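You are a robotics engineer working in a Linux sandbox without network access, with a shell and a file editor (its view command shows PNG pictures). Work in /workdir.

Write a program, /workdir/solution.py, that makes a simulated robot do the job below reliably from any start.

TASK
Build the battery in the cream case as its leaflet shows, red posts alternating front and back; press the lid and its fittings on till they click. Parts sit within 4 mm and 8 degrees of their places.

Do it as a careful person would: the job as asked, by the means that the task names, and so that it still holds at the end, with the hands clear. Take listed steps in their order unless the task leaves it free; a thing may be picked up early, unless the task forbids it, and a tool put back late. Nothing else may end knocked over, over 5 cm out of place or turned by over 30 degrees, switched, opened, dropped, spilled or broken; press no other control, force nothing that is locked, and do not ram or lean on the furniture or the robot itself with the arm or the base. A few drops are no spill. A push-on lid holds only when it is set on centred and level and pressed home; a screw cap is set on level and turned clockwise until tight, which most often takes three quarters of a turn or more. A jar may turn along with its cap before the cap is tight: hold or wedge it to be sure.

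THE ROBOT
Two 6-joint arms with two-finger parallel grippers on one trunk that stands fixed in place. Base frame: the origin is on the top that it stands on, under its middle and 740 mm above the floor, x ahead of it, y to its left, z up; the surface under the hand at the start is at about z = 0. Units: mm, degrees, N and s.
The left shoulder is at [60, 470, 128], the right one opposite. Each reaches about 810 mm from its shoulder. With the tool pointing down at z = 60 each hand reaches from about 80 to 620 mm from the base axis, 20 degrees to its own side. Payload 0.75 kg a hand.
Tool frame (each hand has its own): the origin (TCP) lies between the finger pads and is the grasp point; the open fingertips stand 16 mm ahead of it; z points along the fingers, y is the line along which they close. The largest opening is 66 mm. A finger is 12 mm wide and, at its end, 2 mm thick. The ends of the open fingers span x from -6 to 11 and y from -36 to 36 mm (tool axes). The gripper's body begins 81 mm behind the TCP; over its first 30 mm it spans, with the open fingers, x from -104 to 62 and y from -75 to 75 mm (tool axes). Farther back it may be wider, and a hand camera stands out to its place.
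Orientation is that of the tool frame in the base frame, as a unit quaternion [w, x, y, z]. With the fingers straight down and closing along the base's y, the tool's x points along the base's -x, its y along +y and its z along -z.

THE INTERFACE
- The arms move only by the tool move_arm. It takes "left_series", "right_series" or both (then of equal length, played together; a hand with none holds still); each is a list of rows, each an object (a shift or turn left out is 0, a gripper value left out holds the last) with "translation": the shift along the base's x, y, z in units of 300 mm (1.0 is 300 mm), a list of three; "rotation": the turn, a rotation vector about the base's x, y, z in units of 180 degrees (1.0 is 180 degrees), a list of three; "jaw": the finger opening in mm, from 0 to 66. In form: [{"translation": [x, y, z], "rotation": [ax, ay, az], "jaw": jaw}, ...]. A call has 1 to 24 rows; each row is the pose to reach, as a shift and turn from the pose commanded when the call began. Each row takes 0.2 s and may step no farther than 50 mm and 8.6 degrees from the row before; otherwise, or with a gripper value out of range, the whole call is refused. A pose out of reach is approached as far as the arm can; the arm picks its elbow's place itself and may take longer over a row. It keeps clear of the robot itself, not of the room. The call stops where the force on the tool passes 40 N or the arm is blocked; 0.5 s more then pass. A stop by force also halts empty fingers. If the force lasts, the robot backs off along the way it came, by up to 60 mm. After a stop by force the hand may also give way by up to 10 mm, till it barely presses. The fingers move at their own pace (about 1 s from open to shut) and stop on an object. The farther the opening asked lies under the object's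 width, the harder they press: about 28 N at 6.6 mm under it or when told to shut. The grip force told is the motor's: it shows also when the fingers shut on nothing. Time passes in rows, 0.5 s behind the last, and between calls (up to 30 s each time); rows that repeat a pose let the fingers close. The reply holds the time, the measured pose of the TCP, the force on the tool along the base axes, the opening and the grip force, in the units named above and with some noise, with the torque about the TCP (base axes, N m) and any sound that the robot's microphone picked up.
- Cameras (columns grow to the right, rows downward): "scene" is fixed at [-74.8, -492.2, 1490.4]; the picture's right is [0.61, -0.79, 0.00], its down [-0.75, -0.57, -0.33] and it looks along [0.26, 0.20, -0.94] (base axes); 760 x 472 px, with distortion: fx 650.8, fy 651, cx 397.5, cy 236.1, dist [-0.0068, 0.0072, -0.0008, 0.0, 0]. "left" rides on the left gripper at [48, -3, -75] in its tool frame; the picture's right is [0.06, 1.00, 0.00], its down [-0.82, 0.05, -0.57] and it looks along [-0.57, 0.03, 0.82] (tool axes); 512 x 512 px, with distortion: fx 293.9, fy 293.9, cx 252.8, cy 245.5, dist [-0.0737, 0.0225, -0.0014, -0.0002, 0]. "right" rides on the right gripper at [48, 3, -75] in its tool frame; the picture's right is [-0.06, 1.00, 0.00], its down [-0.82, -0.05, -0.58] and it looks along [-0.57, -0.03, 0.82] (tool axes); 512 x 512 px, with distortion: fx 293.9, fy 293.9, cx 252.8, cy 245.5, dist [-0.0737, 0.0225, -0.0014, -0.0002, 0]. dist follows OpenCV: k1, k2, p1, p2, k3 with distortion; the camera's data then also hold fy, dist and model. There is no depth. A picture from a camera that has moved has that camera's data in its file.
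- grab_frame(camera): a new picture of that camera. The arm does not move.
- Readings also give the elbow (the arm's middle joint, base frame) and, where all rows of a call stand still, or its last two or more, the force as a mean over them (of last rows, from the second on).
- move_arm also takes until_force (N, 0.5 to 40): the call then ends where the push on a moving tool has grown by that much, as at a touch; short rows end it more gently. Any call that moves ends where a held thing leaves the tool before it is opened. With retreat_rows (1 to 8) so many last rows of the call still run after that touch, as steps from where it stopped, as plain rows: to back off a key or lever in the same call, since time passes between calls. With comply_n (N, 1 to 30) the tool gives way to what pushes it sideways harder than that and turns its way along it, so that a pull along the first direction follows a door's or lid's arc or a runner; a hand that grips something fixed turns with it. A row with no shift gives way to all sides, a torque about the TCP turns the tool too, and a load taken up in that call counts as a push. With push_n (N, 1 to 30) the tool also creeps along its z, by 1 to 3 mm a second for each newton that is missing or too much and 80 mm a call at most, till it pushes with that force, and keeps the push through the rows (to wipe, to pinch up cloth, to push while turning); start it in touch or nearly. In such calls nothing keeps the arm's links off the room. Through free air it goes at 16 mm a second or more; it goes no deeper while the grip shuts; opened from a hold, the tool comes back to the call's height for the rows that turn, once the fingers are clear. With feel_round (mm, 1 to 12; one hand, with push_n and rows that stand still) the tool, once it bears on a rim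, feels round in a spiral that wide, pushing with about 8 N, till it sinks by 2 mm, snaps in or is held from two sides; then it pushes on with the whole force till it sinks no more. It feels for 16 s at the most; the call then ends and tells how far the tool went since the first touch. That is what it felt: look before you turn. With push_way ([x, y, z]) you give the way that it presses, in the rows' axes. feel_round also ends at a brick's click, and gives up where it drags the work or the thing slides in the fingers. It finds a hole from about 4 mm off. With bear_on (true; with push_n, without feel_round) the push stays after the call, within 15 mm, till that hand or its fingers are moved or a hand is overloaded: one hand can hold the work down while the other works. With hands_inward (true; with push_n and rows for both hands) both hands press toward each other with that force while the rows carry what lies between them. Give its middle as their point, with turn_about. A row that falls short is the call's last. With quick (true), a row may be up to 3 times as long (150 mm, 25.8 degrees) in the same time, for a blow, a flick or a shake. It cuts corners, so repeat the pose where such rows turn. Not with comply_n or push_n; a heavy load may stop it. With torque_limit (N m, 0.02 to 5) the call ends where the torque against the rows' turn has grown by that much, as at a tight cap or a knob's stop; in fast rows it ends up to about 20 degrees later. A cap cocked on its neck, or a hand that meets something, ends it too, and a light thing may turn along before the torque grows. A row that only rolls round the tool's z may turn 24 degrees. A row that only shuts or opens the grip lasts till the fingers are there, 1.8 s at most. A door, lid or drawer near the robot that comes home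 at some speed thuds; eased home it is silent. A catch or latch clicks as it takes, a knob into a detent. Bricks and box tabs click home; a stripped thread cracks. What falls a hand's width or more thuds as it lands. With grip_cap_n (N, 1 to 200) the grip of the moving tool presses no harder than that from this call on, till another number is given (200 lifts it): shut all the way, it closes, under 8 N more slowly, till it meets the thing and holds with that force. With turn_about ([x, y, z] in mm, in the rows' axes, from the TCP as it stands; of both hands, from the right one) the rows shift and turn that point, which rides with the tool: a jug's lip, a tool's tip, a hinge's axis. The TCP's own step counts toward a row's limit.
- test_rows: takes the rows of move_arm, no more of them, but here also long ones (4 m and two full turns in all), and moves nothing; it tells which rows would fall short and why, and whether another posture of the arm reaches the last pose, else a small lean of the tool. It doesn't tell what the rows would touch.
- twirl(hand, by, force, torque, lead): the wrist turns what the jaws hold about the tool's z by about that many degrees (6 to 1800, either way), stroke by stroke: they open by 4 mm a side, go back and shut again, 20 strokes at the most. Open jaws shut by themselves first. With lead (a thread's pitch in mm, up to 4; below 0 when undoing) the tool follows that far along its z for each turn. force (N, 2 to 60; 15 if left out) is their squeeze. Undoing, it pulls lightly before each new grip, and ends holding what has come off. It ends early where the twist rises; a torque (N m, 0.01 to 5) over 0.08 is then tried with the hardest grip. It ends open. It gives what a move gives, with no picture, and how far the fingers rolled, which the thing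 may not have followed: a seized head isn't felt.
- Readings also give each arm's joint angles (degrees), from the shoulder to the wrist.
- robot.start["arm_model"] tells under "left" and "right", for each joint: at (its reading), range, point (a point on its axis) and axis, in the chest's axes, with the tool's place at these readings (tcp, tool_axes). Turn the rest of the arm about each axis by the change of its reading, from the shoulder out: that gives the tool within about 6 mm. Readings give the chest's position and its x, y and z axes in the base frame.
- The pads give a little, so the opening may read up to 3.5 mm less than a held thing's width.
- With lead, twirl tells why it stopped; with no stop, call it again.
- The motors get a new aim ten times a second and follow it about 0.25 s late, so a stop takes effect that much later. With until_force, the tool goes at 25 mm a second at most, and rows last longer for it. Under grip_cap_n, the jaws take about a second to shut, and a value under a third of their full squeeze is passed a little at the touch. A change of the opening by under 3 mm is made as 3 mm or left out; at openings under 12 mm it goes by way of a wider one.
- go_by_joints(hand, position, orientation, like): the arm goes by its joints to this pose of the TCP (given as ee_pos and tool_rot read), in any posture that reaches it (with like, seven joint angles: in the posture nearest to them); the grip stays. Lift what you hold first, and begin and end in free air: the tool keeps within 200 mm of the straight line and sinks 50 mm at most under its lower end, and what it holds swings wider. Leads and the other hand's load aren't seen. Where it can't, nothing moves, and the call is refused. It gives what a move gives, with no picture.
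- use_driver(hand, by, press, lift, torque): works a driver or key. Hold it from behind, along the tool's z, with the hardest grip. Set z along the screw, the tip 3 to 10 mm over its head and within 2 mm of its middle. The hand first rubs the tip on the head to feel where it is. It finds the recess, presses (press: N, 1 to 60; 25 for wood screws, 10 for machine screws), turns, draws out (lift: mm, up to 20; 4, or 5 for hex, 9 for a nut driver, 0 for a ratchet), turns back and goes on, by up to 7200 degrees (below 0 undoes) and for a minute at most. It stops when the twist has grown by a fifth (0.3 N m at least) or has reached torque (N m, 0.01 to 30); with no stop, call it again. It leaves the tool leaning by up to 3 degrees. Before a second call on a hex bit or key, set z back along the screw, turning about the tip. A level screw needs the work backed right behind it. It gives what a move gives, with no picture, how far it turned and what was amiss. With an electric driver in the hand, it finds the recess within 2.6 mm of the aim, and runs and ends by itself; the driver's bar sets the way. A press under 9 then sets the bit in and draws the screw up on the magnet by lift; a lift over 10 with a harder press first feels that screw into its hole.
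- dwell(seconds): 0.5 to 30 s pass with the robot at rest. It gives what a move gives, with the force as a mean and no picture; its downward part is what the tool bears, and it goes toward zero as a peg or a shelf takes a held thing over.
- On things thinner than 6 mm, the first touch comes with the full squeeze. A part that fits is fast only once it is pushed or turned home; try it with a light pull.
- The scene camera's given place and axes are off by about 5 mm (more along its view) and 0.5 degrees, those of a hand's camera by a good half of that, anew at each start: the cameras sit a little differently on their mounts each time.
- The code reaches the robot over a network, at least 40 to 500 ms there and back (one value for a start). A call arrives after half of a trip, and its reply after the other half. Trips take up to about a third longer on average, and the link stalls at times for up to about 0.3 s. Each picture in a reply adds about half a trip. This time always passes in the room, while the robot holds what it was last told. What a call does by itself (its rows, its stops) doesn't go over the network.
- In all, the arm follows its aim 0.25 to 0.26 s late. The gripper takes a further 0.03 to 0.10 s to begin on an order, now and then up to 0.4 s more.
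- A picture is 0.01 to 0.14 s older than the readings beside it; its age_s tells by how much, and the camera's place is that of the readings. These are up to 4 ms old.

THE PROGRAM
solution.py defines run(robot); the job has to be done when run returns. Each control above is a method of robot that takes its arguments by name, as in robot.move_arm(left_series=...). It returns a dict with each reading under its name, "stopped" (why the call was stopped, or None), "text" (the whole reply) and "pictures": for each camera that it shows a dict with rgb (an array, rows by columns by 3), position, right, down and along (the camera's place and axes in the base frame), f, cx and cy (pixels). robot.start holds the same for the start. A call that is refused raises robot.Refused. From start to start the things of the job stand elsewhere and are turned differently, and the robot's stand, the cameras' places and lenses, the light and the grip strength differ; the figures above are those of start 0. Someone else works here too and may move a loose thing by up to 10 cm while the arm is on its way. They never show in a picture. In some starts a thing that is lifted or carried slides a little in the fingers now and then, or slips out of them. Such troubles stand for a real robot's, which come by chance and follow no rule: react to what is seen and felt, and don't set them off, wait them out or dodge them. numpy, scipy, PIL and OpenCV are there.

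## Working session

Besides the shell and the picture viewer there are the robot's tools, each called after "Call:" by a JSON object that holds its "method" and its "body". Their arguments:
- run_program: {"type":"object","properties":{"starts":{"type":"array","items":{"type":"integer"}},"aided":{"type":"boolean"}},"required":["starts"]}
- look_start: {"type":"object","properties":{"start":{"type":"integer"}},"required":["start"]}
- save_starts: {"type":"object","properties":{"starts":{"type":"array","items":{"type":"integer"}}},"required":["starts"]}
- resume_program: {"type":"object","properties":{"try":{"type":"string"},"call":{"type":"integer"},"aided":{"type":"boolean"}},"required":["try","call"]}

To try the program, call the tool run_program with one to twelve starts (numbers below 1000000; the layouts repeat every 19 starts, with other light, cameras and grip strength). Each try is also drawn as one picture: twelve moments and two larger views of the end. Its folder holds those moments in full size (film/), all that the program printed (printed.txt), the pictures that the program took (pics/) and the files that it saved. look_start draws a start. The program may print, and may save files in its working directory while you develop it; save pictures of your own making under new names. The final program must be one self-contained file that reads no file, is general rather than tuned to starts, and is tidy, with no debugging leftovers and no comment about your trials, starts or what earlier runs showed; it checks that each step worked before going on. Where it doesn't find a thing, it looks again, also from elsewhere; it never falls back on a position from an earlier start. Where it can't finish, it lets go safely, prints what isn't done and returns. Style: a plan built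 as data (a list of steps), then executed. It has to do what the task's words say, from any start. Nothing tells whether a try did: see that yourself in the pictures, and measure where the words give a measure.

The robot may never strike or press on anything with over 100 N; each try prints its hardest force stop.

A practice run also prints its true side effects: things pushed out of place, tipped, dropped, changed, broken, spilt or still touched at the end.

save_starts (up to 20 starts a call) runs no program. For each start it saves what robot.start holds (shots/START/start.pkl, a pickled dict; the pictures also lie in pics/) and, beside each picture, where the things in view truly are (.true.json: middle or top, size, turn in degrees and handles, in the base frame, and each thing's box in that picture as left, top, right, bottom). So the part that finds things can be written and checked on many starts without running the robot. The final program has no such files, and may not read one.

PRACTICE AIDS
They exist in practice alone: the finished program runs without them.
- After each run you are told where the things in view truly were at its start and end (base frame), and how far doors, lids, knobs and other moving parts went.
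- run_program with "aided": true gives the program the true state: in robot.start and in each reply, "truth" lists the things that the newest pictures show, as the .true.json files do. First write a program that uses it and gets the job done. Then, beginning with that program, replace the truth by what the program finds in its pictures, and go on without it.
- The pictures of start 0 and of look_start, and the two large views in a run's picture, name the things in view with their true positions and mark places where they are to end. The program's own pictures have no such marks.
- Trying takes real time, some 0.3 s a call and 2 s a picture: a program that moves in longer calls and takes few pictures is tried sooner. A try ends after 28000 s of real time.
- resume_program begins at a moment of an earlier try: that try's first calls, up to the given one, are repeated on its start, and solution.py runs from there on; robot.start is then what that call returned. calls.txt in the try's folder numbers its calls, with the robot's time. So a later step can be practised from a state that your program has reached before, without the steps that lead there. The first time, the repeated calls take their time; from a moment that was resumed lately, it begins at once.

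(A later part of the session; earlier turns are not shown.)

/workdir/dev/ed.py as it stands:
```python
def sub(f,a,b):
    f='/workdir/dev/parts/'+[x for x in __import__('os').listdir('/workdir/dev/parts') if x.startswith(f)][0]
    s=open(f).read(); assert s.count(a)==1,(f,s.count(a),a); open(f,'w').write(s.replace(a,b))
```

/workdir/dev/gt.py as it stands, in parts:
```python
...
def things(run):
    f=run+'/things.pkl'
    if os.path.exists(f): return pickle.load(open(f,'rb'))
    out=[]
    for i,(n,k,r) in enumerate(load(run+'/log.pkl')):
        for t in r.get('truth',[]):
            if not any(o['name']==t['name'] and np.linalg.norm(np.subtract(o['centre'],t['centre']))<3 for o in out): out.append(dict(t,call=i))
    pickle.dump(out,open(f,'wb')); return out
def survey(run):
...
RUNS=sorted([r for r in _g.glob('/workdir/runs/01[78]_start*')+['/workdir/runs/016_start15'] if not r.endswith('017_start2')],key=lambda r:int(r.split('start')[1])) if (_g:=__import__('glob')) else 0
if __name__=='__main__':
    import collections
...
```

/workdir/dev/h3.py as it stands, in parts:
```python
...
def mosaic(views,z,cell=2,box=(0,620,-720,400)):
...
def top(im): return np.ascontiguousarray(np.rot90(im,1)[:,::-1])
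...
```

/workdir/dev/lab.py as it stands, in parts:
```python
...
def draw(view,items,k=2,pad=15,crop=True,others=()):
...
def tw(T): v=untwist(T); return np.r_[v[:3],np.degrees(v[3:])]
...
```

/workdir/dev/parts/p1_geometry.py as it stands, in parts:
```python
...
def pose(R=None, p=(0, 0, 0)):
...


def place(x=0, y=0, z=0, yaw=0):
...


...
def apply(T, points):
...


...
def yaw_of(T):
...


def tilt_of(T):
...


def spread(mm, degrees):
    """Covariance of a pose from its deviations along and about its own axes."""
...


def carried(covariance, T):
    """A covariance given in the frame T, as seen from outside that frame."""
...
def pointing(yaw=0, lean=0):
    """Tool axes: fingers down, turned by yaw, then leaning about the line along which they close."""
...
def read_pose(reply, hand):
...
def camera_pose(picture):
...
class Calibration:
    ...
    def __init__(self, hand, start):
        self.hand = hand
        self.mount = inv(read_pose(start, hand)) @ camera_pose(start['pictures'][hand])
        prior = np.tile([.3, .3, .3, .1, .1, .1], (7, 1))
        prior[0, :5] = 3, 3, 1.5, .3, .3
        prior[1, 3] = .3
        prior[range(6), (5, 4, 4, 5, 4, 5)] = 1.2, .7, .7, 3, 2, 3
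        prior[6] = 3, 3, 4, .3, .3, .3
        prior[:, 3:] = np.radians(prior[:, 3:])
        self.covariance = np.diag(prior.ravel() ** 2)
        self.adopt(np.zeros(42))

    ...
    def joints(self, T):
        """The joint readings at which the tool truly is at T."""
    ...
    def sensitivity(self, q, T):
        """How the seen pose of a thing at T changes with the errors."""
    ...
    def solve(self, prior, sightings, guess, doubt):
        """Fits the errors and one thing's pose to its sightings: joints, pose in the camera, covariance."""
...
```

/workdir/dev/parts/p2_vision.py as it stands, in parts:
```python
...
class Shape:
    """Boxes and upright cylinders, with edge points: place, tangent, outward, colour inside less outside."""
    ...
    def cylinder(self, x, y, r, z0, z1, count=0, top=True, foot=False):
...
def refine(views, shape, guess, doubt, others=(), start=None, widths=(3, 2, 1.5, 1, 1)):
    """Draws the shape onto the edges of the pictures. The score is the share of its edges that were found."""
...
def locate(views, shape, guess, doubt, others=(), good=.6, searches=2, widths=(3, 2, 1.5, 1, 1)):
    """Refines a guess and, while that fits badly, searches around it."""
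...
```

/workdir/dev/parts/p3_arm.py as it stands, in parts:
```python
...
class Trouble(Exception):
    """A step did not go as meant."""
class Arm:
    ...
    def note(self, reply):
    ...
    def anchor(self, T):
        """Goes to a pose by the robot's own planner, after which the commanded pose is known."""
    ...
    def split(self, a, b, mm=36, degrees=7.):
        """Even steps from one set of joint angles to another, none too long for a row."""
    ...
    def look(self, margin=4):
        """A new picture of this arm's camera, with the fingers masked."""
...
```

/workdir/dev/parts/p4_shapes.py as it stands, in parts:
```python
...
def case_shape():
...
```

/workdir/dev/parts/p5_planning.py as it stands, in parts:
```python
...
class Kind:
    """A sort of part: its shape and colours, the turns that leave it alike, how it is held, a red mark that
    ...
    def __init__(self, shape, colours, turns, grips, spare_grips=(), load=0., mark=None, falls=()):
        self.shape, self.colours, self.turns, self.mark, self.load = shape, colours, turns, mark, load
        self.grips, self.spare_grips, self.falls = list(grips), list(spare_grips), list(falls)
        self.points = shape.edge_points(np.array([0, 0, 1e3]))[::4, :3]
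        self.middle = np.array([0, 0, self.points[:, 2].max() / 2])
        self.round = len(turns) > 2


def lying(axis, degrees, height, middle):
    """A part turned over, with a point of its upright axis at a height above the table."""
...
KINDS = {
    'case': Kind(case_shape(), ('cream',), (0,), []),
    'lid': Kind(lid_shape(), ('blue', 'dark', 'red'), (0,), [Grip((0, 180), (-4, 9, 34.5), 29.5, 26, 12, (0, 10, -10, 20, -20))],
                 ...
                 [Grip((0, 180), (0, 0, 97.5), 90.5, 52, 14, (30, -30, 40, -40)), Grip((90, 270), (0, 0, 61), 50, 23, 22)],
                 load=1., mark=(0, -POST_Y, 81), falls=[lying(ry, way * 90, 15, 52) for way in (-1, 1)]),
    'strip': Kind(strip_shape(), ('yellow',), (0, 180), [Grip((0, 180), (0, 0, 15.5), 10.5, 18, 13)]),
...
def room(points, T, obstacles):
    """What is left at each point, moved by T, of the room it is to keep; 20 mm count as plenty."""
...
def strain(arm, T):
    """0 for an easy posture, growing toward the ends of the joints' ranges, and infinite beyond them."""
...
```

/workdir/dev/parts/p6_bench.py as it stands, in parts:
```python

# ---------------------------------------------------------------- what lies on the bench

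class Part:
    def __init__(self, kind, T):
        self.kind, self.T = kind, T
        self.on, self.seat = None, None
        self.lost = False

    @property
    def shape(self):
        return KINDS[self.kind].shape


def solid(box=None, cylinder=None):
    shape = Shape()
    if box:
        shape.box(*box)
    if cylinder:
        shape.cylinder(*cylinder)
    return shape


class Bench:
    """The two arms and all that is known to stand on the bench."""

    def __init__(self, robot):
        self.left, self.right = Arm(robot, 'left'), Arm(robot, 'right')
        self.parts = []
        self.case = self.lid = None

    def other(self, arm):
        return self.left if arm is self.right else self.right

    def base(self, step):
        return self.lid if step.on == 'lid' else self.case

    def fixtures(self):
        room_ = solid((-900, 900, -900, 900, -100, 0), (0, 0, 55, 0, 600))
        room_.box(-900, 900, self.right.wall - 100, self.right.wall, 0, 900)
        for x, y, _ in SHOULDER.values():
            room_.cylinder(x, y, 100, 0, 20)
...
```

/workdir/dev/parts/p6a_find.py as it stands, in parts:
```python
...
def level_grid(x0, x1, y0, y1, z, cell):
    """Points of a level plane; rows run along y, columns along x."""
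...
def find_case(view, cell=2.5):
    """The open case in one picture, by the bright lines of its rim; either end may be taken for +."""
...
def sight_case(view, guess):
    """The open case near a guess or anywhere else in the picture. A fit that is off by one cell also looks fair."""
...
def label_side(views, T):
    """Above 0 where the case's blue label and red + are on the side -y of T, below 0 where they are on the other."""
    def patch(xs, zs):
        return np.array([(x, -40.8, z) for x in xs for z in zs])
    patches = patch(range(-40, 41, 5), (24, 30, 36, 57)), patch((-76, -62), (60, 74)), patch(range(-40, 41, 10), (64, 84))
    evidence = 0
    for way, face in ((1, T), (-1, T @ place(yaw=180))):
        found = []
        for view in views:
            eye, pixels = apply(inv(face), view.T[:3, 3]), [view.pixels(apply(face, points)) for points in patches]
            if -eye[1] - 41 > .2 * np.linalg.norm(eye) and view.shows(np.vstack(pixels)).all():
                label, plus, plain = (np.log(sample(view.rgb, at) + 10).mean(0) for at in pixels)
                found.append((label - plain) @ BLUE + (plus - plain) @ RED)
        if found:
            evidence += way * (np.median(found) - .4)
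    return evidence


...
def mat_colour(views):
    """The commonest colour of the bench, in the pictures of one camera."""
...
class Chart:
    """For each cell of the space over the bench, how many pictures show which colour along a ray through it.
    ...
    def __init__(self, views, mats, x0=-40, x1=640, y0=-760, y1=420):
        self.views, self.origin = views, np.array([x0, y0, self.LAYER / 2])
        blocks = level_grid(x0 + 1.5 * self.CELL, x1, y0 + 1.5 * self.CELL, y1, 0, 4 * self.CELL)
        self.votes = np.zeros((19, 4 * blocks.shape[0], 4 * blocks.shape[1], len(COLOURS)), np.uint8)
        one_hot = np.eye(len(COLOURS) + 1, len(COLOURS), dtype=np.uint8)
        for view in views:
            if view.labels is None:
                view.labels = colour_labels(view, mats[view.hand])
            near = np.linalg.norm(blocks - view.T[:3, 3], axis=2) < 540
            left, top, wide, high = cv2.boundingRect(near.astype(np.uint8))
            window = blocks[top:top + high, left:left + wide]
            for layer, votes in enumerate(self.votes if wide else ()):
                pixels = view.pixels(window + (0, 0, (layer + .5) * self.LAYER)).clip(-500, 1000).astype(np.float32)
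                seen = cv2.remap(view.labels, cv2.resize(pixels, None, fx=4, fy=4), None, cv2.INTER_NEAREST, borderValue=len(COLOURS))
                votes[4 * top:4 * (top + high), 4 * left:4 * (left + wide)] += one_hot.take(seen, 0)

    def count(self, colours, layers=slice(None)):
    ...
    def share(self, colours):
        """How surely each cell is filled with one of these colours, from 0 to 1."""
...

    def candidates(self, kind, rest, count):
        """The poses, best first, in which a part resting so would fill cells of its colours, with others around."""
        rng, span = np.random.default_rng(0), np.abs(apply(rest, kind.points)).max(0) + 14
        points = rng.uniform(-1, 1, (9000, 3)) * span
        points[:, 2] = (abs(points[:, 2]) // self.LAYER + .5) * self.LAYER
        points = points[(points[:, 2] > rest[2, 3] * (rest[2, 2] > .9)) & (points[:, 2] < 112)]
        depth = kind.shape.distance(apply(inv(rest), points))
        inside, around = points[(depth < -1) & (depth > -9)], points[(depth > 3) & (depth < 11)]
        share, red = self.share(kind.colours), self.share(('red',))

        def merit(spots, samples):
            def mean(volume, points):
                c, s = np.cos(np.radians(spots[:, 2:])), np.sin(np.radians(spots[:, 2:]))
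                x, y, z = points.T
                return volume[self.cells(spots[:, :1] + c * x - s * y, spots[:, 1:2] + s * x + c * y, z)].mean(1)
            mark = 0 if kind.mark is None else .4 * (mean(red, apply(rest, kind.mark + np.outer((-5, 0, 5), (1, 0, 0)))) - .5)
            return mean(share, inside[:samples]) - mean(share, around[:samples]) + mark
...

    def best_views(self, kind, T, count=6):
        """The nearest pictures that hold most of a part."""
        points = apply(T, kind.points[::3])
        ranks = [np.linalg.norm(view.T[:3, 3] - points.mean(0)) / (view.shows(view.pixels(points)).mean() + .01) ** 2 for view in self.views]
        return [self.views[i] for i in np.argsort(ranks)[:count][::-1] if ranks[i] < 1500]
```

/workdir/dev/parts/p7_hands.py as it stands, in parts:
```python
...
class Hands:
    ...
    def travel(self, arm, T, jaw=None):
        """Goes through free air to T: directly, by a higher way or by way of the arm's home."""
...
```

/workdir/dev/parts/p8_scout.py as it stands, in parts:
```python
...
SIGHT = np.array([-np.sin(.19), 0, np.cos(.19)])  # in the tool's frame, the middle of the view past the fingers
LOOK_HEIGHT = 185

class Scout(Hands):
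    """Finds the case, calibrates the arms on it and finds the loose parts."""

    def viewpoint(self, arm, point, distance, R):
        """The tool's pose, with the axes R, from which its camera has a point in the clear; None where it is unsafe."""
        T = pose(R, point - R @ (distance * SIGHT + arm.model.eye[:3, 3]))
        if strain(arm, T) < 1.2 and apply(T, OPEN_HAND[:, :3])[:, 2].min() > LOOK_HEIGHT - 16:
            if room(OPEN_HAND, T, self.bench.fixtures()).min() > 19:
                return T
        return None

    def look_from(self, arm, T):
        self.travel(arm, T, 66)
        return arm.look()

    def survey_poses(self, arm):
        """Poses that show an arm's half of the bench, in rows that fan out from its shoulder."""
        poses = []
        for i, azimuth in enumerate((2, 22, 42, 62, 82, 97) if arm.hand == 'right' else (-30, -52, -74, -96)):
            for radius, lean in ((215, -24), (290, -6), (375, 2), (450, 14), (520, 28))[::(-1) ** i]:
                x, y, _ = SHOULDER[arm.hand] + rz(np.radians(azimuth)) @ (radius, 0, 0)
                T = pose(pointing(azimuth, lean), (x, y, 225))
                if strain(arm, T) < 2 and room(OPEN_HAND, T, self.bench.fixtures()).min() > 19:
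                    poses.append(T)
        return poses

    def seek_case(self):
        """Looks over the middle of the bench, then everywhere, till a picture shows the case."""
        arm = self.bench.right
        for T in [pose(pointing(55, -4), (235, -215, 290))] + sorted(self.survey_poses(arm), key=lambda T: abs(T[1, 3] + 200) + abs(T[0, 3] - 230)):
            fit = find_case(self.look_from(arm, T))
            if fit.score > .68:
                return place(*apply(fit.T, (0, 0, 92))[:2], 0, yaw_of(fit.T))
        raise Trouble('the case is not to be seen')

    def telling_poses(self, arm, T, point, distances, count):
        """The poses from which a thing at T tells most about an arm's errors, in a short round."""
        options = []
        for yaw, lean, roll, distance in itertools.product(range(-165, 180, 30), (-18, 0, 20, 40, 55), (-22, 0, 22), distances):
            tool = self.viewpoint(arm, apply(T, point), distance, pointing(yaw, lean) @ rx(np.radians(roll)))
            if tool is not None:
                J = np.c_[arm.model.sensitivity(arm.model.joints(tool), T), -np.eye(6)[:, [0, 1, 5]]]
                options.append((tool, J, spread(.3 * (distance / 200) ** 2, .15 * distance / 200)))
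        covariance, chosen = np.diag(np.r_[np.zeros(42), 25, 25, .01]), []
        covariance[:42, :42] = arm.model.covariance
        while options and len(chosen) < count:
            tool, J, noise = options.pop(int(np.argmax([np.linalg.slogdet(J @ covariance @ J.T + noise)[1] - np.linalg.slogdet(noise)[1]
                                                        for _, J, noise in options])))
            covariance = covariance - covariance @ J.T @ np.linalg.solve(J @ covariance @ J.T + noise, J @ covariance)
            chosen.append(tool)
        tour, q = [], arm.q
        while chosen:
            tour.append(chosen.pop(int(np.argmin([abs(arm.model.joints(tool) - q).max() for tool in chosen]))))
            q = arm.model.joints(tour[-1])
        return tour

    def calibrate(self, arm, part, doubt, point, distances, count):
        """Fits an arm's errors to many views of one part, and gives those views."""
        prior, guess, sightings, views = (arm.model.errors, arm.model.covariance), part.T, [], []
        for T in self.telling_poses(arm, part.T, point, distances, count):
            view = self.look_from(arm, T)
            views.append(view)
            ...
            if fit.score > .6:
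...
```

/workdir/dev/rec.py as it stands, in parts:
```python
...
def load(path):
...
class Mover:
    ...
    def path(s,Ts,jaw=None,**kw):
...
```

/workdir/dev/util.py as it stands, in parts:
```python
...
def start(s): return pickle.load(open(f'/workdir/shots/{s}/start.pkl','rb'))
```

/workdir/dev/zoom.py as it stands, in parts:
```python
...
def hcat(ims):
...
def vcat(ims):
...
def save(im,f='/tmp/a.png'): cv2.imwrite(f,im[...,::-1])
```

```bash
cd /workdir/dev; python - <<'E'
from ed import sub
sub('p6a','''            evidence += way * (np.median(found) - .4)''','''            evidence += way * (max(found) - .18)''')

open('parts/p6_bench.py','w').write('''

# ---------------------------------------------------------------- what lies on the bench

class Part:
    """A thing of the job: its pose, unless it is lost, and what it is fitted to."""

    def __init__(self, kind):
        self.kind, self.T, self.lost = kind, None, True
        self.on, self.seat = None, None

    @property
    def shape(self):
        return KINDS[self.kind].shape

    @property
    def middle(self):
        return apply(self.T, KINDS[self.kind].middle)


class Bench:
    """The two arms and all that is known to stand on the bench."""

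    def __init__(self, robot, kinds):
        self.left, self.right = Arm(robot, 'left'), Arm(robot, 'right')
        self.parts = [Part(kind) for kind in ['case'] + kinds]
        self.case, self.lid = self.parts[0], self.parts[1 + kinds.index('lid')]
        self.tape, self.spots = np.inf, np.zeros((0, 3))
        self.enclose(place(y=self.right.wall), [(-900, 900, 520)])

    def other(self, arm):
        return self.left if arm is self.right else self.right

    def base(self, step):
        return self.lid if step.on == 'lid' else self.case

    def known(self, but=None):
        return [part for part in self.parts if not part.lost and part is not but]

    def enclose(self, wall, boards):
        """Notes what is fixed: the table, the robot's mast and feet, the wall, and the leaflets, which lean back."""
        table, side, leaflets, lean = Shape(), Shape(), Shape(), np.radians(24)
        table.box(-900, 900, -900, 900, -100, 0)
        table.cylinder(0, 0, 55, 0, 600)
        for x, y, _ in SHOULDER.values():
            table.cylinder(x, y, 100, 0, 20)
            table.cylinder(x, y, 70, 0, 170)
        side.box(-900, 900, -100, 0, 0, 900)
        for y0, y1, x in boards:
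            leaflets.box(x * np.cos(lean), x + 100, y0, y1, 0, x * np.sin(lean) + 330)
        self.fixtures = [(table, np.eye(4), 2e3), (side, wall, 2e3), (leaflets, pose(ry(lean)), 2e3)]
        self.right.wall = apply(wall, [(-100, 0, 0), (60, 0, 0)])[:, 1].max()

    def measure(self, chart):
        """Takes from a chart of the whole bench where the mat ends, the tape that bounds this workplace, and bare spots."""
        seen = chart.count(COLOURS, 0) + .01
        mat = cv2.morphologyEx(np.uint8(chart.count(('mat',), 0) / seen > .2), cv2.MORPH_OPEN, np.ones((4, 4)))
        x, y = (start + chart.CELL * np.arange(size) for start, size in zip(chart.origin, mat.shape[::-1]))
        ends = y[mat.argmax(0)]
        near, far = (np.median(ends[abs(x - at) < 80]) for at in (260, 440))
        slope = np.clip((far - near) / 180, -.08, .08)
        feet = np.maximum(x[-1 - mat[:, ::-1].argmax(1)], 500)
        feet = cv2.medianBlur(np.float32(feet), 5).ravel()[:len(y) // 10 * 10].reshape(-1, 10).min(1) // 8 * 8
        cuts = np.r_[0, np.nonzero(np.diff(feet))[0] + 1, len(feet)]
        self.enclose(place(260, near, 0, np.degrees(slope)), [(y[10 * i], y[10 * j - 1] + 2, feet[i]) for i, j in zip(cuts, cuts[1:])])
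        stripe = (chart.count(('yellow',), 0) / seen > .5).mean(1) * (y > 100)
        self.tape = y[stripe.argmax()] if stripe.max() > .15 else np.inf
        cells = np.stack([*np.meshgrid(x, y), 0 * mat + 2], -1)
        for part in self.known():
            under = np.linalg.norm(cells - part.T[:3, 3], axis=2) < 120
            if abs(part.T[2, 3]) < 2.5:
                mat[under] |= part.shape.distance(apply(inv(part.T), cells[under])) < 12
        clear = cv2.distanceTransform(mat, cv2.DIST_L2, 3) * chart.CELL
        self.spots = np.stack([*np.meshgrid(x, y), clear], -1)[::8, ::8].reshape(-1, 3)

    def obstacles(self, but=None):
        return self.fixtures + [(part.shape, part.T, KINDS[part.kind].span) for part in self.known(but)]

    def is_taken(self, kind, T, but=None):
        """Whether a part at T would lie within another."""
        core = apply(T, KINDS[kind].middle + .6 * (KINDS[kind].points - KINDS[kind].middle))
        return any((other.shape.distance(apply(inv(other.T), core)) < 0).mean() > .15 for other in self.known(but))

    def neighbours(self, T, views, but=None):
        """The parts that may hide a thing at T in these views."""
        eyes = np.array([view.T[:3, 3] for view in views])
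        rays = (eyes[:, None] + np.linspace(.4, 1, 8)[:, None] * (T[:3, 3] - eyes)[:, None]).reshape(-1, 3)
        return [(other.shape, other.T) for other in self.known(but) if np.linalg.norm((rays - other.T[:3, 3])[:, :2], axis=1).min() < 110]

    def put(self, part, T):
        """Notes a part's pose, and that of all that is fitted to it."""
        part.T, part.lost = T, False
        for other in self.parts:
            if other.on is part:
                self.put(other, T @ other.seat)

    def lose(self, part):
        part.lost = True
        for other in self.parts:
            if other.on is part:
                self.lose(other)

    def fit(self, part, T, views, mm, good=.5):
        """The part's best pose within about that many millimetres of T."""
        kind = KINDS[part.kind]
        loose = part.kind == 'pack' or tilt_of(T) > 20
        rock, turn = (.7 * mm if loose else .5), min(1.5 * mm, 250 * mm / kind.span ** 1.2)
        world = carried(spread((mm, mm, mm if loose else .6), (rock, rock, turn)), pose(T[:3, :3].T, kind.middle))
        free = np.diag([1, 1, 1, 1, 1, not kind.round])
        return locate(views, part.shape, T, free @ world @ free + spread(.01, .01), self.neighbours(T, views, part), good,
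                      widths=(6, 4, 3, 2, 1.5, 1, 1)[2 * (mm < 4):])

    def confirm(self, part, views, mm):
        fit = self.fit(part, part.T, views, mm)
        note('confirm', part.kind, round(fit.score, 2), fit.count, tw(inv(part.T) @ fit.T))
        if fit.score < .38:
            self.lose(part)
            raise Trouble('the %s is not where it was' % part.kind)
        self.put(part, fit.T)
''')
sub('p5','''        self.round = len(turns) > 2
''','''        self.span = np.linalg.norm(self.points, axis=1).max()
        self.round = len(turns) > 2
''')
sub('p5','''falls=[lying(ry, way * 90, 15, 52) for way in (-1, 1)]''','''falls=[lying(ry, tilt, height, 52) for tilt, height in ((90, 13), (-90, 13), (79, 25), (-79, 25))]''')
sub('p5',"""'case': Kind(case_shape(), ('cream',), (0,), []),""","""'case': Kind(case_shape(), METAL + ('cream', 'blue', 'red'), (0,), []),""")
E
python - <<'E'
f='/workdir/dev/parts/p8_scout.py'; s=open(f).read()
a=s.index('class Scout(')
s=s[:a]+'''class Scout(Hands):
    """Finds the case, calibrates the arms on it and finds the loose parts."""

    def __init__(self, bench):
        super().__init__(bench)
        self.mats, self.rounds = {}, 0

    def viewpoint(self, arm, point, distance, R):
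        """The tool's pose, with the axes R, from which its camera has a point in the clear; None where it is unsafe."""
        T = pose(R, point - R @ (distance * SIGHT + arm.model.eye[:3, 3]))
        if strain(arm, T) < 1.2 and apply(T, OPEN_HAND[:, :3])[:, 2].min() > LOOK_HEIGHT - 16:
            if room(OPEN_HAND, T, self.bench.fixtures).min() > 19:
                return T
        return None

    def look_from(self, arm, T):
        self.travel(arm, T, 66)
        return arm.look()

    def survey_poses(self, arm, near=None):
        """Poses that show an arm's half of the bench, or what is near a point, in rows that fan out from its
        shoulder. The rows lie otherwise in each round."""
        poses, azimuths = [], range(-18, 110, 20) if arm.hand == 'right' else range(-30, -100, -22)
        for i, azimuth in enumerate(np.array(azimuths) + (7 * self.rounds + 10) % 20 - 10):
            for radius, lean in ((215, -24), (290, -6), (375, 2), (450, 14), (520, 28))[::(-1) ** i]:
                x, y, _ = SHOULDER[arm.hand] + rz(np.radians(azimuth)) @ (radius, 0, 0)
                T = pose(pointing(azimuth, lean), (x, y, 225))
                if strain(arm, T) < 2 and room(OPEN_HAND, T, self.bench.fixtures).min() > 19:
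                    if near is None or np.linalg.norm((apply(T, (0, 0, 200)) - near)[:2]) < 210:
                        poses.append(T)
        return poses

    def seek_case(self):
        """Looks over the middle of the bench, then everywhere, till a picture shows the open case."""
        arm, case = self.bench.right, self.bench.case
        for T in [pose(pointing(55, -4), (235, -215, 290))] + sorted(self.survey_poses(arm), key=lambda T: abs(T[1, 3] + 200) + abs(T[0, 3] - 230)):
            fit = find_case(self.look_from(arm, T))
            if fit.score > .68:
                return self.bench.put(case, place(*apply(fit.T, (0, 0, 92))[:2], 0, yaw_of(fit.T)))
        raise Trouble('the case is not to be seen')

    def telling_poses(self, arm, distances, count):
        """The poses from which the case tells most about an arm's errors, in a short round."""
        options, T = [], self.bench.case.T
        for yaw, lean, roll, distance in itertools.product(range(-165, 180, 30), (-18, 0, 20, 40, 55), (-22, 0, 22), distances):
            tool = self.viewpoint(arm, apply(T, (0, 0, 92)), distance, pointing(yaw, lean) @ rx(np.radians(roll)))
            if tool is not None:
                J = np.c_[arm.model.sensitivity(arm.model.joints(tool), T), -np.eye(6)[:, [0, 1, 5]]]
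                options.append((tool, J, spread(.3 * (distance / 200) ** 2, .15 * distance / 200)))
        covariance, chosen = np.diag(np.r_[np.zeros(42), 25, 25, .01]), []
        covariance[:42, :42] = arm.model.covariance
        while options and len(chosen) < count:
            tool, J, noise = options.pop(int(np.argmax([np.linalg.slogdet(J @ covariance @ J.T + noise)[1] - np.linalg.slogdet(noise)[1]
                                                        for _, J, noise in options])))
            covariance = covariance - covariance @ J.T @ np.linalg.solve(J @ covariance @ J.T + noise, J @ covariance)
            chosen.append(tool)
        tour, q = [], arm.q
        while chosen:
            tour.append(chosen.pop(int(np.argmin([abs(arm.model.joints(tool) - q).max() for tool in chosen]))))
            q = arm.model.joints(tour[-1])
        return tour

    def calibrate(self, arm, doubt, distances, count):
        """Fits an arm's errors to many views of the case, and gives those views; none where they disagree."""
        case, guess, sightings, views, misfits = self.bench.case, self.bench.case.T, [], [], np.zeros(0)
        arm.model.forget()
        prior = arm.model.errors, arm.model.covariance
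        for T in self.telling_poses(arm, distances, count):
            view = self.look_from(arm, T)
            views.append(view)
            fit = sight_case(view, case.T)
            if fit.score > .6:
                fit = refine([view], case.shape, fit.T, carried(spread(20, 10), place(z=92)), widths=(1, 1))
                seen = inv(view.T) @ fit.T
                sightings.append((view.q, seen, .3 * fit.covariance + carried(spread(.2, .05), inv(seen))))
                case.T, misfits = arm.model.solve(prior, sightings, guess, doubt)
                note('  sighting', round(fit.score, 2), misfits.round(0))
                if len(misfits) > 4 and misfits[-3:].min() > 150:
                    break
        if (misfits < 150).sum() < .65 * count:
            arm.model.forget()
            return []
        return views

    def case_stayed(self):
        """Whether the case is where it was; if not, it is found anew."""
        before = self.bench.case.T
        self.seek_case()
        return min(np.linalg.norm(apply(inv(before) @ self.bench.case.T @ place(yaw=turn), (80, 0, 0)) - (80, 0, 0)) for turn in (0, 180)) < 3

    def read_label(self, views):
        """Turns the case's frame so that its label is at the front, if need be after a look at both long sides."""
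        arm, case = self.bench.right, self.bench.case
        for side in (-1, 1):
            if abs(label_side(views, case.T)) < .3:
                face, outward = apply(case.T, (0, 41 * side, 55)), side * case.T[:3, 1]
                tools = [self.viewpoint(arm, face, distance, pointing(yaw, lean))
                         for yaw in range(-180, 180, 20) for lean in (-30, -15, 0, 15, 30) for distance in (250, 320)]
                tools = sorted((T for T in tools if T is not None), key=lambda T: outward @ T[:3, :3] @ SIGHT)
                views = views + [self.look_from(arm, T) for T in tools[:4:3]]
        note('label', label_side(views, case.T))
        if label_side(views, case.T) < 0:
            case.T = case.T @ place(yaw=180)

    def prepare(self):
        bench, left, right = self.bench, self.bench.left, self.bench.right
        for arm in (left, right):
            arm.anchor(HOME[arm.hand])
        views = {}
        for _ in range(4):
            if not views.get(right):
                self.seek_case()
                views[right] = self.calibrate(right, spread((30, 30, .01), (.01, .01, 15)), (190, 250), 12)
            if views[right]:
                views[left] = self.calibrate(left, spread(.05, .02), (250, 320, 400, 480), 10)
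                views[left] += [self.look_from(left, T) for T in self.survey_poses(left) if views[left]]
                if not self.case_stayed():
                    views[right] = views[left] = []
                if views[left]:
                    break
        else:
            raise Trouble('the arms could not be calibrated on the case')
        views = views[right] + views[left] + [self.look_from(right, T) for T in self.survey_poses(right)]
        for view in views:
            model = (left if view.hand == 'left' else right).model
            view.T = model.tool(view.q) @ model.eye
        self.mats = {hand: mat_colour([view for view in views if view.hand == hand]) for hand in SHOULDER}
        self.read_label(views)
        self.take_stock(views, True)

    def look_round(self, near=None):
        """Takes stock anew near a point, or of the whole bench."""
        self.rounds += 1
        arms = [self.bench.left] * bool(near is None or near[1] > 0) + [self.bench.right]
        views = [self.look_from(arm, T) for arm in arms for T in self.survey_poses(arm, near)]
        self.take_stock(views, near is None)

    def take_stock(self, views, whole):
        """Checks the loose parts that these pictures show, and looks in them for those that are lost."""
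        bench, chart = self.bench, Chart(views, self.mats)
        if whole:
            bench.measure(chart)
        for part in bench.known():
            showing = chart.best_views(KINDS[part.kind], part.T, within=520)
            if part.on is None and len(showing) > 2:
                fit = bench.fit(part, part.T, showing, 2)
                if fit.score > .4:
                    bench.put(part, fit.T)
                elif fit.count > 60:
                    note('stock: lost', part.kind, fit.score, fit.count)
                    bench.lose(part)
        for fallen in (False, True):
            for name, kind in KINDS.items():
                self.find(chart, [part for part in bench.parts if part.kind == name and part.lost and part.on is None],
                          kind.falls if fallen else [np.eye(4)])
        if whole:
            bench.measure(chart)

    def find(self, chart, missing, rests):
        """Gives lost parts of one kind the places where the chart and the pictures' edges agree on such a part."""
        bench, options = self.bench, []
        for rest in rests if missing else ():
            options += chart.candidates(KINDS[missing[0].kind], rest, 2 * len(missing) + 6)
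        for merit, T in sorted(options, key=lambda option: -option[0]):
            part = missing[0]
            views = chart.best_views(KINDS[part.kind], T)
            if not views or bench.is_taken(part.kind, T) or (T[1, 3] > bench.tape and part.kind != 'pack'):
                continue
            if part.kind == 'case' and T[:3, 0] @ part.T[:3, 0] < 0:
                T = T @ place(yaw=180)
            fit = bench.fit(part, T, views, 6, .58)
            note('   find', part.kind, round(merit, 2), round(fit.score, 2), tw(fit.T))
            if fit.score > .47 and not bench.is_taken(part.kind, fit.T):
                bench.put(missing.pop(0), fit.T)
                if not missing:
                    return
'''
open(f,'w').write(s)
import sys; sys.path.insert(0,'/workdir/dev')
from ed import sub
sub('p6a','''    def best_views(self, kind, T, count=6):''','''    def best_views(self, kind, T, count=6, within=1500):''')
sub('p6a','''if ranks[i] < 1500]''','''if ranks[i] < within]''')
sub('p1','''        self.mount = inv(read_pose(start, hand)) @ camera_pose(start['pictures'][hand])
''','''        self.mount = inv(read_pose(start, hand)) @ camera_pose(start['pictures'][hand])
        self.forget()

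    def forget(self):
''')
E
cd /workdir/dev; cat > h13.py <<'E'
from gt import *
def rebuilt(r):
    B0,V,VR,VL,G=survey(r); start=load1(r); 
    class R: pass
    R.start=start; B=Bench(R,[s.kind for s in PLAN]); B.left.model,B.right.model=B0.left.model,B0.right.model; B.put(B.case,B0.case.T)
    S=Scout(B); S.mats={'right':mat_colour(VR),'left':mat_colour(VL)}; return B,S,V+VR+VL,G
def load1(r): return pickle.load(open(r+'/log.pkl','rb'))[2]
if __name__=='__main__':
 for r in RUNS:
  if len(sys.argv)>1 and r.split('start')[1] not in sys.argv[1:]: continue
  B,S,views,G=rebuilt(r); t=time.time(); S.take_stock(views,True)
  err=[(p.kind,p.middle.round().tolist()) for p in B.known() if min([np.linalg.norm((p.middle-g[1])) for g in G if g[0]==p.kind]+[999])>5]
  print(r[-7:],'t',round(time.time()-t),'lost',[p.kind for p in B.parts if p.lost],'unmatched',err,'wall',round(B.right.wall),'tape',B.tape,'boards',len(B.fixtures[2][0].boxes),flush=True)
  B.left.robot=B.right.robot=None; pickle.dump((B,S),open(r+'/stock.pkl','wb'))
E
python h13.py 0 1 3 4 5 > /tmp/o1 2>&1 & python h13.py 9 11 12 15 16 > /tmp/o2 2>&1; wait; cat /tmp/o1 /tmp/o2
```

```text
_start0 t 10 lost [] unmatched [('red cap', [401.0, -423.0, 11.0]), ('black cap', [418.0, -627.0, 11.0])] wall -677 tape 154.0 boards 7
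_start1 t 13 lost ['eye'] unmatched [('red cap', [381.0, -532.0, 11.0]), ('black cap', [344.0, -226.0, 11.0])] wall -583 tape 248.0 boards 5
_start3 t 10 lost [] unmatched [('eye', [215.0, -401.0, 9.0]), ('strip', [357.0, -175.0, 9.0]), ('red cap', [127.0, -158.0, 12.0]), ('black cap', [256.0, -302.0, 11.0])] wall -587 tape 240.0 boards 9
_start4 t 19 lost ['link', 'pillar', 'eye'] unmatched [('red cap', [230.0, -272.0, 11.0]), ('black cap', [166.0, -168.0, 11.0])] wall -588 tape 242.0 boards 6
_start5 t 11 lost [] unmatched [('eye', [403.0, -499.0, 9.0]), ('strip', [260.0, -472.0, 10.0]), ('red cap', [233.0, -250.0, 11.0]), ('black cap', [481.0, -418.0, 11.0])] wall -585 tape 242.0 boards 5
_start9 t 14 lost ['red cap'] unmatched [('black cap', [390.0, -386.0, 12.0])] wall -579 tape 250.0 boards 7
start11 t 17 lost [] unmatched [('red cap', [469.0, -444.0, 11.0]), ('black cap', [395.0, -502.0, 11.0])] wall -584 tape 244.0 boards 4
start12 t 10 lost [] unmatched [('pack', [490.0, 200.0, 50.0]), ('eye', [389.0, -416.0, 9.0]), ('red cap', [187.0, -318.0, 12.0]), ('black cap', [205.0, -457.0, 11.0])] wall -586 tape 240.0 boards 6
start15 t 16 lost [] unmatched [('eye', [339.0, -386.0, 8.0]), ('strip', [380.0, -213.0, 9.0]), ('red cap', [286.0, -452.0, 11.0]), ('black cap', [193.0, -144.0, 12.0])] wall -686 tape 146.0 boards 12
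start16 t 10 lost [] unmatched [('eye', [307.0, -563.0, 8.0]), ('red cap', [347.0, -504.0, 11.0]), ('black cap', [381.0, -429.0, 11.0])] wall -635 tape 192.0 boards 9
```

```bash
cd /workdir/dev; cat > h14.py <<'E'
from h13 import *
from h3 import mosaic,top
ims=[]
for s in sys.argv[1:]:
    r=[r for r in RUNS if r.endswith('start'+s)][0]; _,_,views,G=rebuilt(r); B,S=pickle.load(open(r+'/stock.pkl','rb'))
    print(s,[(g[0],g[1].round().tolist()) for g in G if min([np.linalg.norm(p.middle-g[1]) for p in B.known() if p.kind==g[0]]+[99])>5])
    m,n=mosaic(views,8,1.5,(-40,620,-720,300)); m=m.astype(np.uint8).copy()
    for p in B.known(): cv2.circle(m,(int((p.middle[0]+40)/1.5),int((p.middle[1]+720)/1.5)),2,(255,0,255),-1)
    ims.append(top(m))
save(vcat([hcat(ims[i:i+2]) for i in range(0,len(ims),2)]))
E
python h14.py 1 4 9 12
```

```text
1 []
4 [('link', [66.0, -348.0, 5.0]), ('pillar', [118.0, -363.0, 20.0])]
9 []
12 [('pack', [485.0, 203.0, 52.0])]
```

View /tmp/a.png

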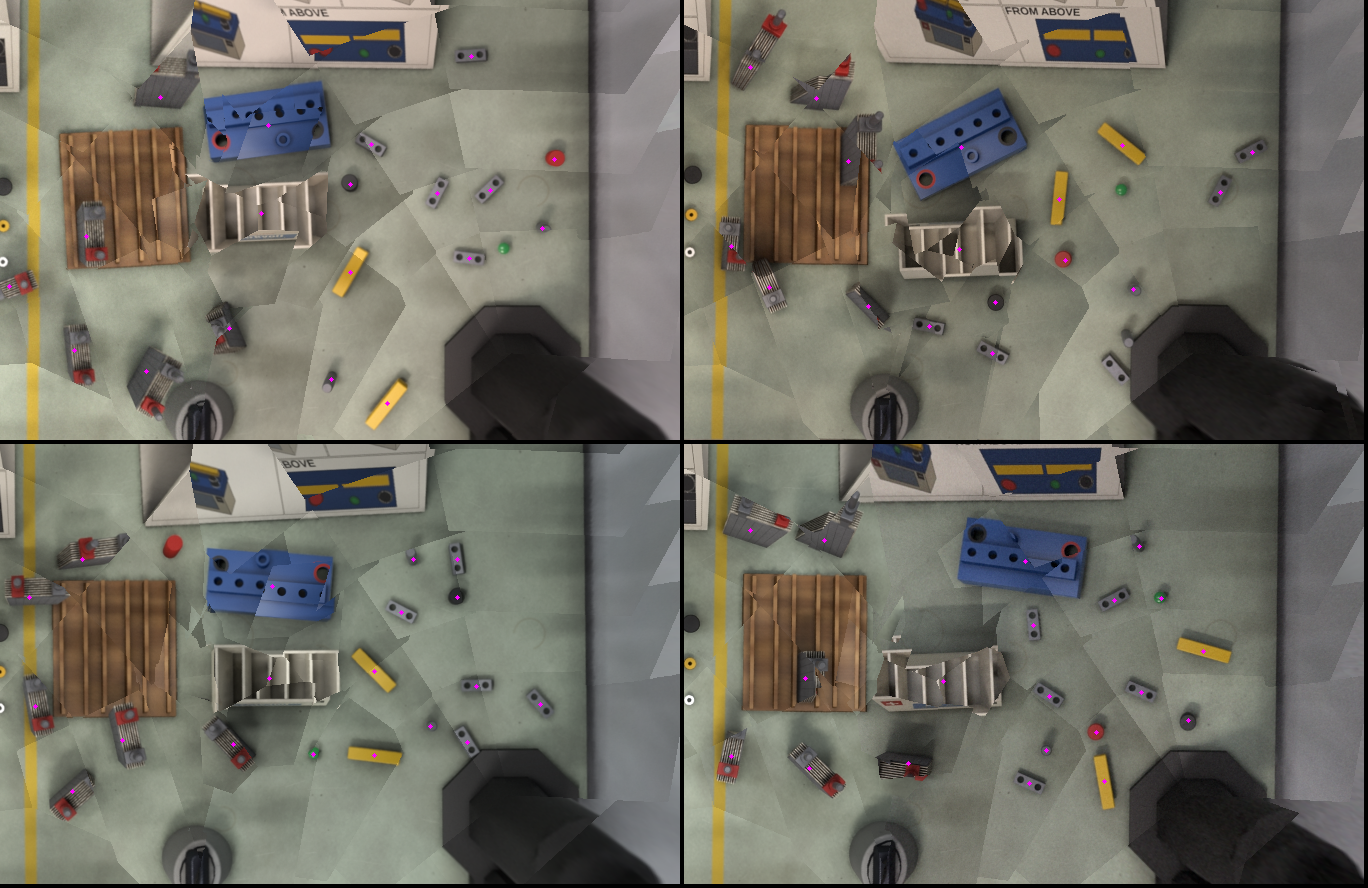

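```bash
cd /workdir/dev; cat > h15.py <<'E'
from h13 import *
rows=[]
for s,k,xy in (('1','eye',(250,-457)),('4','eye',(335,-360)),('4','link',(66,-348)),('4','pillar',(118,-363)),('9','red cap',(467,40))):
    r=[r for r in RUNS if r.endswith('start'+s)][0]; _,_,views,G=rebuilt(r); B,S=pickle.load(open(r+'/stock.pkl','rb')); C=Chart(views,S.mats); K=KINDS[k]; p=Part(k)
    cs=C.candidates(K,np.eye(4),16); c=min(cs,key=lambda c:np.hypot(*(c[1][:2,3]-xy))); T=c[1] if np.hypot(*(c[1][:2,3]-xy))<20 else place(*xy)
    vs=C.best_views(K,T); f=B.fit(p,T,vs,6,.58); print(s,k,[round(c[0],2) for c in cs],round(c[0],2),c[1][:2,3],f.score,f.count,tw(f.T),[(v.hand[0],round(refine([v],K.shape,f.T,spread(1,.5)).score,2)) for v in vs])
    rows.append(hcat([cv2.resize(draw(v,[(K.shape,f.T)],k=4),(200,200)) for v in vs]))
save(vcat(rows))
E
python h15.py
```

```text
1 eye [np.float64(0.8), np.float64(0.35), np.float64(0.26)] 0.8 [ 246.26 -456.99] 0.4506132747484856 349 [ 246.47 -456.38   -0.16   -0.03    0.04    0.  ] [('l', np.float64(0.36)), ('r', np.float64(0.44)), ('r', np.float64(0.49)), ('r', np.float64(0.45)), ('r', np.float64(0.59)), ('r', np.float64(0.74))]
4 eye [np.float64(0.82), np.float64(0.79), np.float64(0.49), np.float64(0.28)] 0.82 [ 334.25 -356.93] 0.4611898714751945 322 [ 334.24 -356.38   -0.08    0.03   -0.02   -0.  ] [('r', np.float64(0.61)), ('r', np.float64(0.62)), ('r', np.float64(0.59)), ('r', np.float64(0.53)), ('r', np.float64(0.62)), ('r', np.float64(0.76))]
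4 link [np.float64(0.75), np.float64(0.74), np.float64(0.74), np.float64(0.74), np.float64(0.73), np.float64(0.72), np.float64(0.69), np.float64(0.69), np.float64(0.67), np.float64(0.66), np.float64(0.54), np.float64(0.5), np.float64(0.45), np.float64(0.45), np.float64(0.39), np.float64(0.38)] 0.69 [  87.2  -168.85] 0.38496786142610884 770 [  67.17 -354.26   -0.22    0.01   -0.04   11.97] [('l', np.float64(0.39)), ('l', np.float64(0.38)), ('l', np.float64(0.39)), ('l', np.float64(0.44)), ('r', np.float64(0.47)), ('r', np.float64(0.37))]
4 pillar [np.float64(0.69), np.float64(0.68), np.float64(0.63), np.float64(0.54), np.float64(0.53), np.float64(0.46), np.float64(0.45), np.float64(0.44), np.float64(0.44), np.float64(0.43), np.float64(0.41), np.float64(0.4), np.float64(0.38), np.float64(0.37), np.float64(0.33), np.float64(0.3)] 0.41 [ 115.86 -363.67] 0.6536008409421442 484 [ 116.15 -364.35    0.13   -0.11   -0.05    0.  ] [('l', np.float64(0.78)), ('r', np.float64(0.73)), ('r', np.float64(0.74)), ('r', np.float64(0.77)), ('r', np.float64(0.73)), ('r', np.float64(0.6))]
9 red cap [np.float64(0.74), np.float64(0.7), np.float64(0.65), np.float64(0.64), np.float64(0.4), np.float64(0.38), np.float64(0.33), np.float64(0.32), np.float64(0.3), np.float64(0.29), np.float64(0.28), np.float64(0.26), np.float64(0.24)] 0.74 [463.96  41.68] 0.45983387439731216 441 [463.12  42.32   0.12   0.04  -0.16  -0.  ] [('l', np.float64(0.48)), ('l', np.float64(0.46)), ('r', np.float64(0.48)), ('l', np.float64(0.45)), ('r', np.float64(0.47)), ('l', np.float64(0.43))]
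```

View /tmp/a.png

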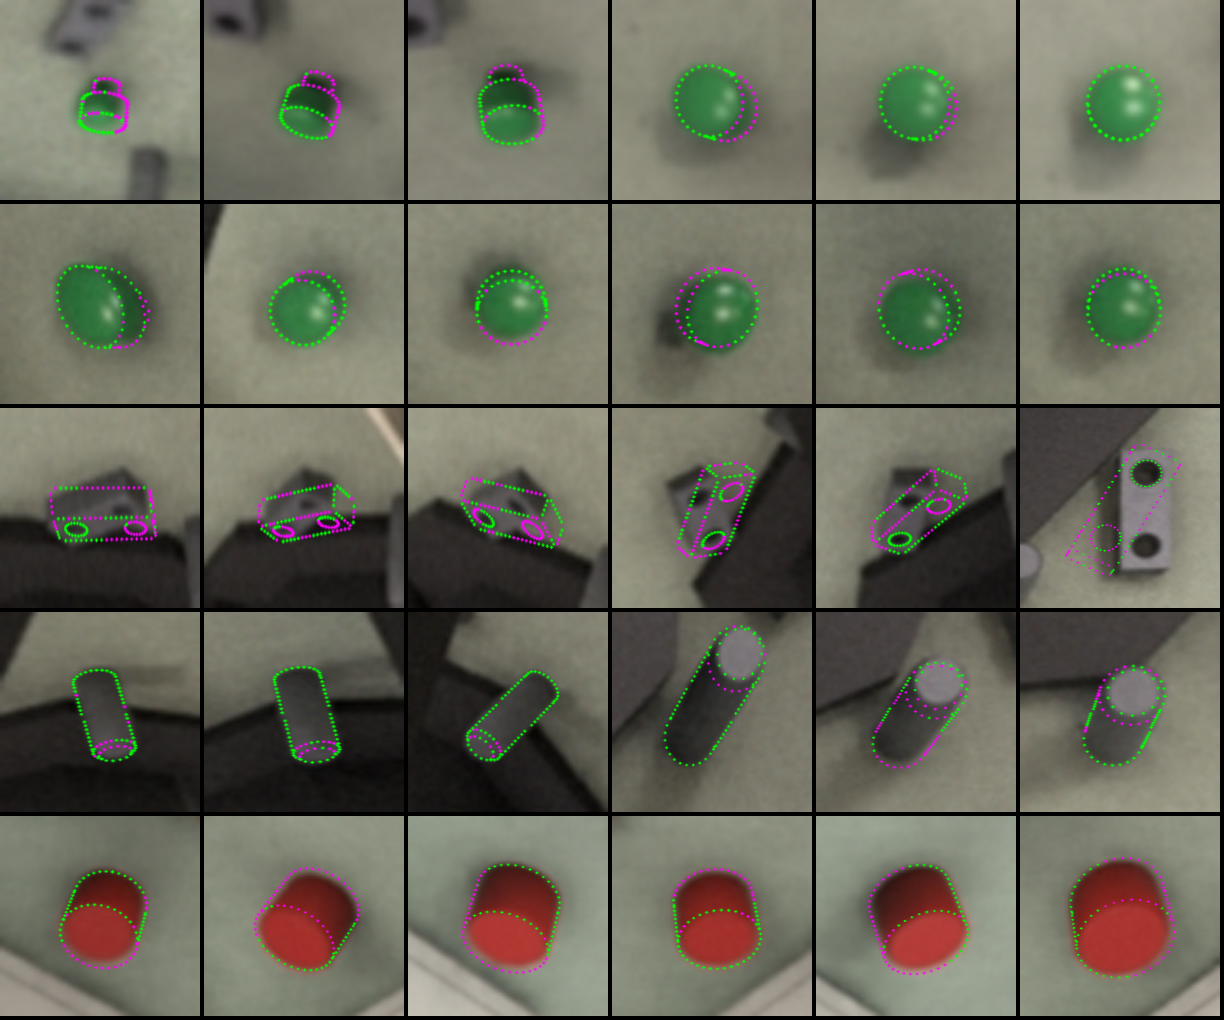

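```bash
cd /workdir/dev; python - <<'E'
from ed import sub
sub('p6a','''        one_hot = np.eye(''','''        self.floor = level_grid(x0, x0 + self.CELL * self.votes.shape[2], y0, y0 + self.CELL * self.votes.shape[1], 0, self.CELL)
        one_hot = np.eye(''')
sub('p6a','''    def candidates(self, kind, rest, count):
        """The poses, best first, in which a part resting so would fill cells of its colours, with others around."""''','''    def covered(self, things, margin):
        """The floor's cells under these things, or within a margin of them."""
        mask = np.zeros(self.floor.shape[:2], bool)
        for shape, T, span in things:
            near = np.linalg.norm(self.floor - T[:3, 3], axis=2) < span + margin
            mask[near] |= shape.distance(apply(inv(T), self.floor[near] + (0, 0, 10))) < margin
        return mask

    def candidates(self, kind, rest, count, free):
        """The poses on the free floor, best first, in which a part resting so would fill cells of its colours,
        with others around."""''')
sub('p6a','''share, red = self.share(kind.colours), self.share(('red',))''','''share, red = self.share(kind.colours) * free, self.share(('red',))''')
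sub('p6_','''        x, y = (start + chart.CELL * np.arange(size) for start, size in zip(chart.origin, mat.shape[::-1]))
''','''        x, y = chart.floor[0, :, 0], chart.floor[:, 0, 1]
''')
sub('p6_','''        cells = np.stack([*np.meshgrid(x, y), 0 * mat + 2], -1)
        for part in self.known():
            under = np.linalg.norm(cells - part.T[:3, 3], axis=2) < 120
            if abs(part.T[2, 3]) < 2.5:
                mat[under] |= part.shape.distance(apply(inv(part.T), cells[under])) < 12
        clear = cv2.distanceTransform(mat, cv2.DIST_L2, 3) * chart.CELL
        self.spots = np.stack([*np.meshgrid(x, y), clear], -1)[::8, ::8].reshape(-1, 3)

    def obstacles(self, but=None):
        return self.fixtures + [(part.shape, part.T, KINDS[part.kind].span) for part in self.known(but)]
''','''        mat |= chart.covered([part.solid for part in self.known() if abs(part.T[2, 3]) < 3], 12)
        clear = cv2.distanceTransform(mat, cv2.DIST_L2, 3) * chart.CELL
        self.spots = np.dstack([chart.floor[..., :2], clear])[::8, ::8].reshape(-1, 3)

    def obstacles(self, but=None):
        return self.fixtures + [part.solid for part in self.known(but)]
''')
sub('p6_','''    @property
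    def middle(self):''','''    @property
    def solid(self):
        return self.shape, self.T, KINDS[self.kind].span

    @property
    def middle(self):''')
sub('p8','''        for rest in rests if missing else ():
            options += chart.candidates(KINDS[missing[0].kind], rest, 2 * len(missing) + 6)
''','''        for rest in rests if missing else ():
            options += chart.candidates(KINDS[missing[0].kind], rest, 2 * len(missing) + 6, ~chart.covered(bench.obstacles(), 2))
''')
sub('p8','''if fit.score > .47 and not''','''if fit.score + .35 * merit > .68 and not''')
E
python h13.py 0 1 3 4 5 > /tmp/o1 2>&1 & python h13.py 9 11 12 15 16 > /tmp/o2 2>&1; wait; cat /tmp/o1 /tmp/o2 | sed 's/unmatched.*wall/wall/'; python h13.py 4 >/dev/null; cat /tmp/notes.txt
```

```text
_start0 t 11 lost [] wall -677 tape 154.0 boards 7
_start1 t 14 lost [] wall -583 tape 248.0 boards 5
_start3 t 37 lost ['pack'] wall -587 tape 240.0 boards 9
_start4 t 16 lost [] wall -588 tape 242.0 boards 6
_start5 t 12 lost [] wall -585 tape 242.0 boards 5
_start9 t 14 lost [] wall -579 tape 250.0 boards 7
start11 t 16 lost [] wall -584 tape 244.0 boards 4
start12 t 11 lost [] wall -586 tape 240.0 boards 6
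start15 t 19 lost [] wall -686 tape 146.0 boards 12
start16 t 15 lost [] wall -635 tape 192.0 boards 9
   find lid 0.6 0.7 [ 398.13 -115.77    0.47    0.09    0.12  -63.3 ]
   find pack 0.68 0.54 [519.41 199.76   1.95  -0.05   0.13  58.3 ]
   find pack 0.65 0.51 [160.9   22.83   0.69  -0.81  -0.53 -44.8 ]
   find pack 0.57 0.59 [195.73 172.53   3.46  -7.14  -4.86 112.76]
   find pack 0.56 0.53 [250.27 229.06  -0.98   0.92   0.21 -95.7 ]
   find pack 0.54 0.56 [472.35 101.8   -1.9    0.31   0.02  -5.95]
   find pack 0.49 0.6 [378.49  53.56   6.83   0.22  -0.11 -91.08]
   find strip 0.7 0.57 [ 402.34 -357.13   -0.74   -0.02    0.09   51.18]
   find strip 0.65 0.48 [ 320.44 -263.61   -0.6    -0.16   -0.44  174.46]
   find eye 0.82 0.46 [ 334.24 -356.38   -0.08    0.03   -0.02   -0.  ]
   find red cap 0.6 0.53 [ 229.85 -271.57   -0.18   -0.08   -0.08   -0.  ]
   find black cap 0.7 0.71 [ 165.73 -167.7    -0.73   -0.21    0.44    0.  ]
   find link 0.75 0.7 [  90.48 -163.36   -0.16   -0.17   -0.17   61.97]
   find link 0.74 0.64 [ 331.2  -504.56   -0.03    0.09   -0.1   152.5 ]
   find link 0.74 0.58 [ 390.94 -552.22   -0.37    0.24    0.04  117.87]
   find link 0.72 0.71 [129.62 -67.71   0.22  -0.14  -0.07  77.93]
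   find link 0.57 0.63 [  64.34 -348.14   -0.05   -0.1    -0.11   40.58]
   find pillar 0.69 0.66 [ 185.61 -374.66   -0.29   -0.14   -0.08    0.  ]
   find pillar 0.48 0 [491.43  99.19   0.     0.     0.     0.  ]
   find pillar 0.48 0.74 [489.67 116.39  -0.01  -0.03   0.06  -0.  ]
```

```bash
cd /workdir/dev; python h13.py 3 >/dev/null; grep pack /tmp/notes.txt | head -14; cat ../runs/017_start4/notes.txt | cut -c1-110 | tail -28 | head -4
```

```text
   find pack 0.68 0.64 [187.82 -26.4    0.19   0.12   0.17 163.75]
   find pack 0.56 0.68 [436.9   62.07   0.07  -0.27   0.17  15.67]
   find pack 0.55 0.43 [ 368.01  -54.56    0.3    -0.97   -1.2  -168.  ]
   find pack 0.54 0.6 [435.33 228.11  -0.64  -0.42   0.44 -12.42]
   find pack 0.53 0.64 [552.2  131.49  -2.15   0.13  -0.17  81.99]
   find pack 0.52 0.57 [330.91 125.15   8.22  -0.46   0.33 -88.93]
   find pack 0.46 0.42 [346.6  -45.03   0.19   0.73  -0.25 129.98]
   find pack 0.42 0.38 [346.49 -19.41  -0.76   0.2   -0.44  58.95]
   find pack 0.41 0.3 [497.18 369.41   2.31   3.87  -4.37   7.84]
   find pack 0.39 0.29 [378.26 -22.99  -1.57  -2.04   3.54 -68.52]
   find pack 0.48 0.32 [317.75 -46.45   4.04 106.41 -15.   135.6 ]
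   find pack 0.43 0.3 [321.09 -74.46  10.96 -18.25  79.76  24.86]
   find pack 0.34 0.24 [323.84 278.93  16.05 -70.94  69.07  61.73]
   find pack 0.32 0.29 [319.88 -11.4   15.41   7.52  76.99  -7.03]
case [ 229.66 -102.3     0.      0.      0.     91.41]
  sighting 0.9 [0.]
  sighting 0.86 [1. 2.]
  sighting 0.9 [2. 1. 0.]
```

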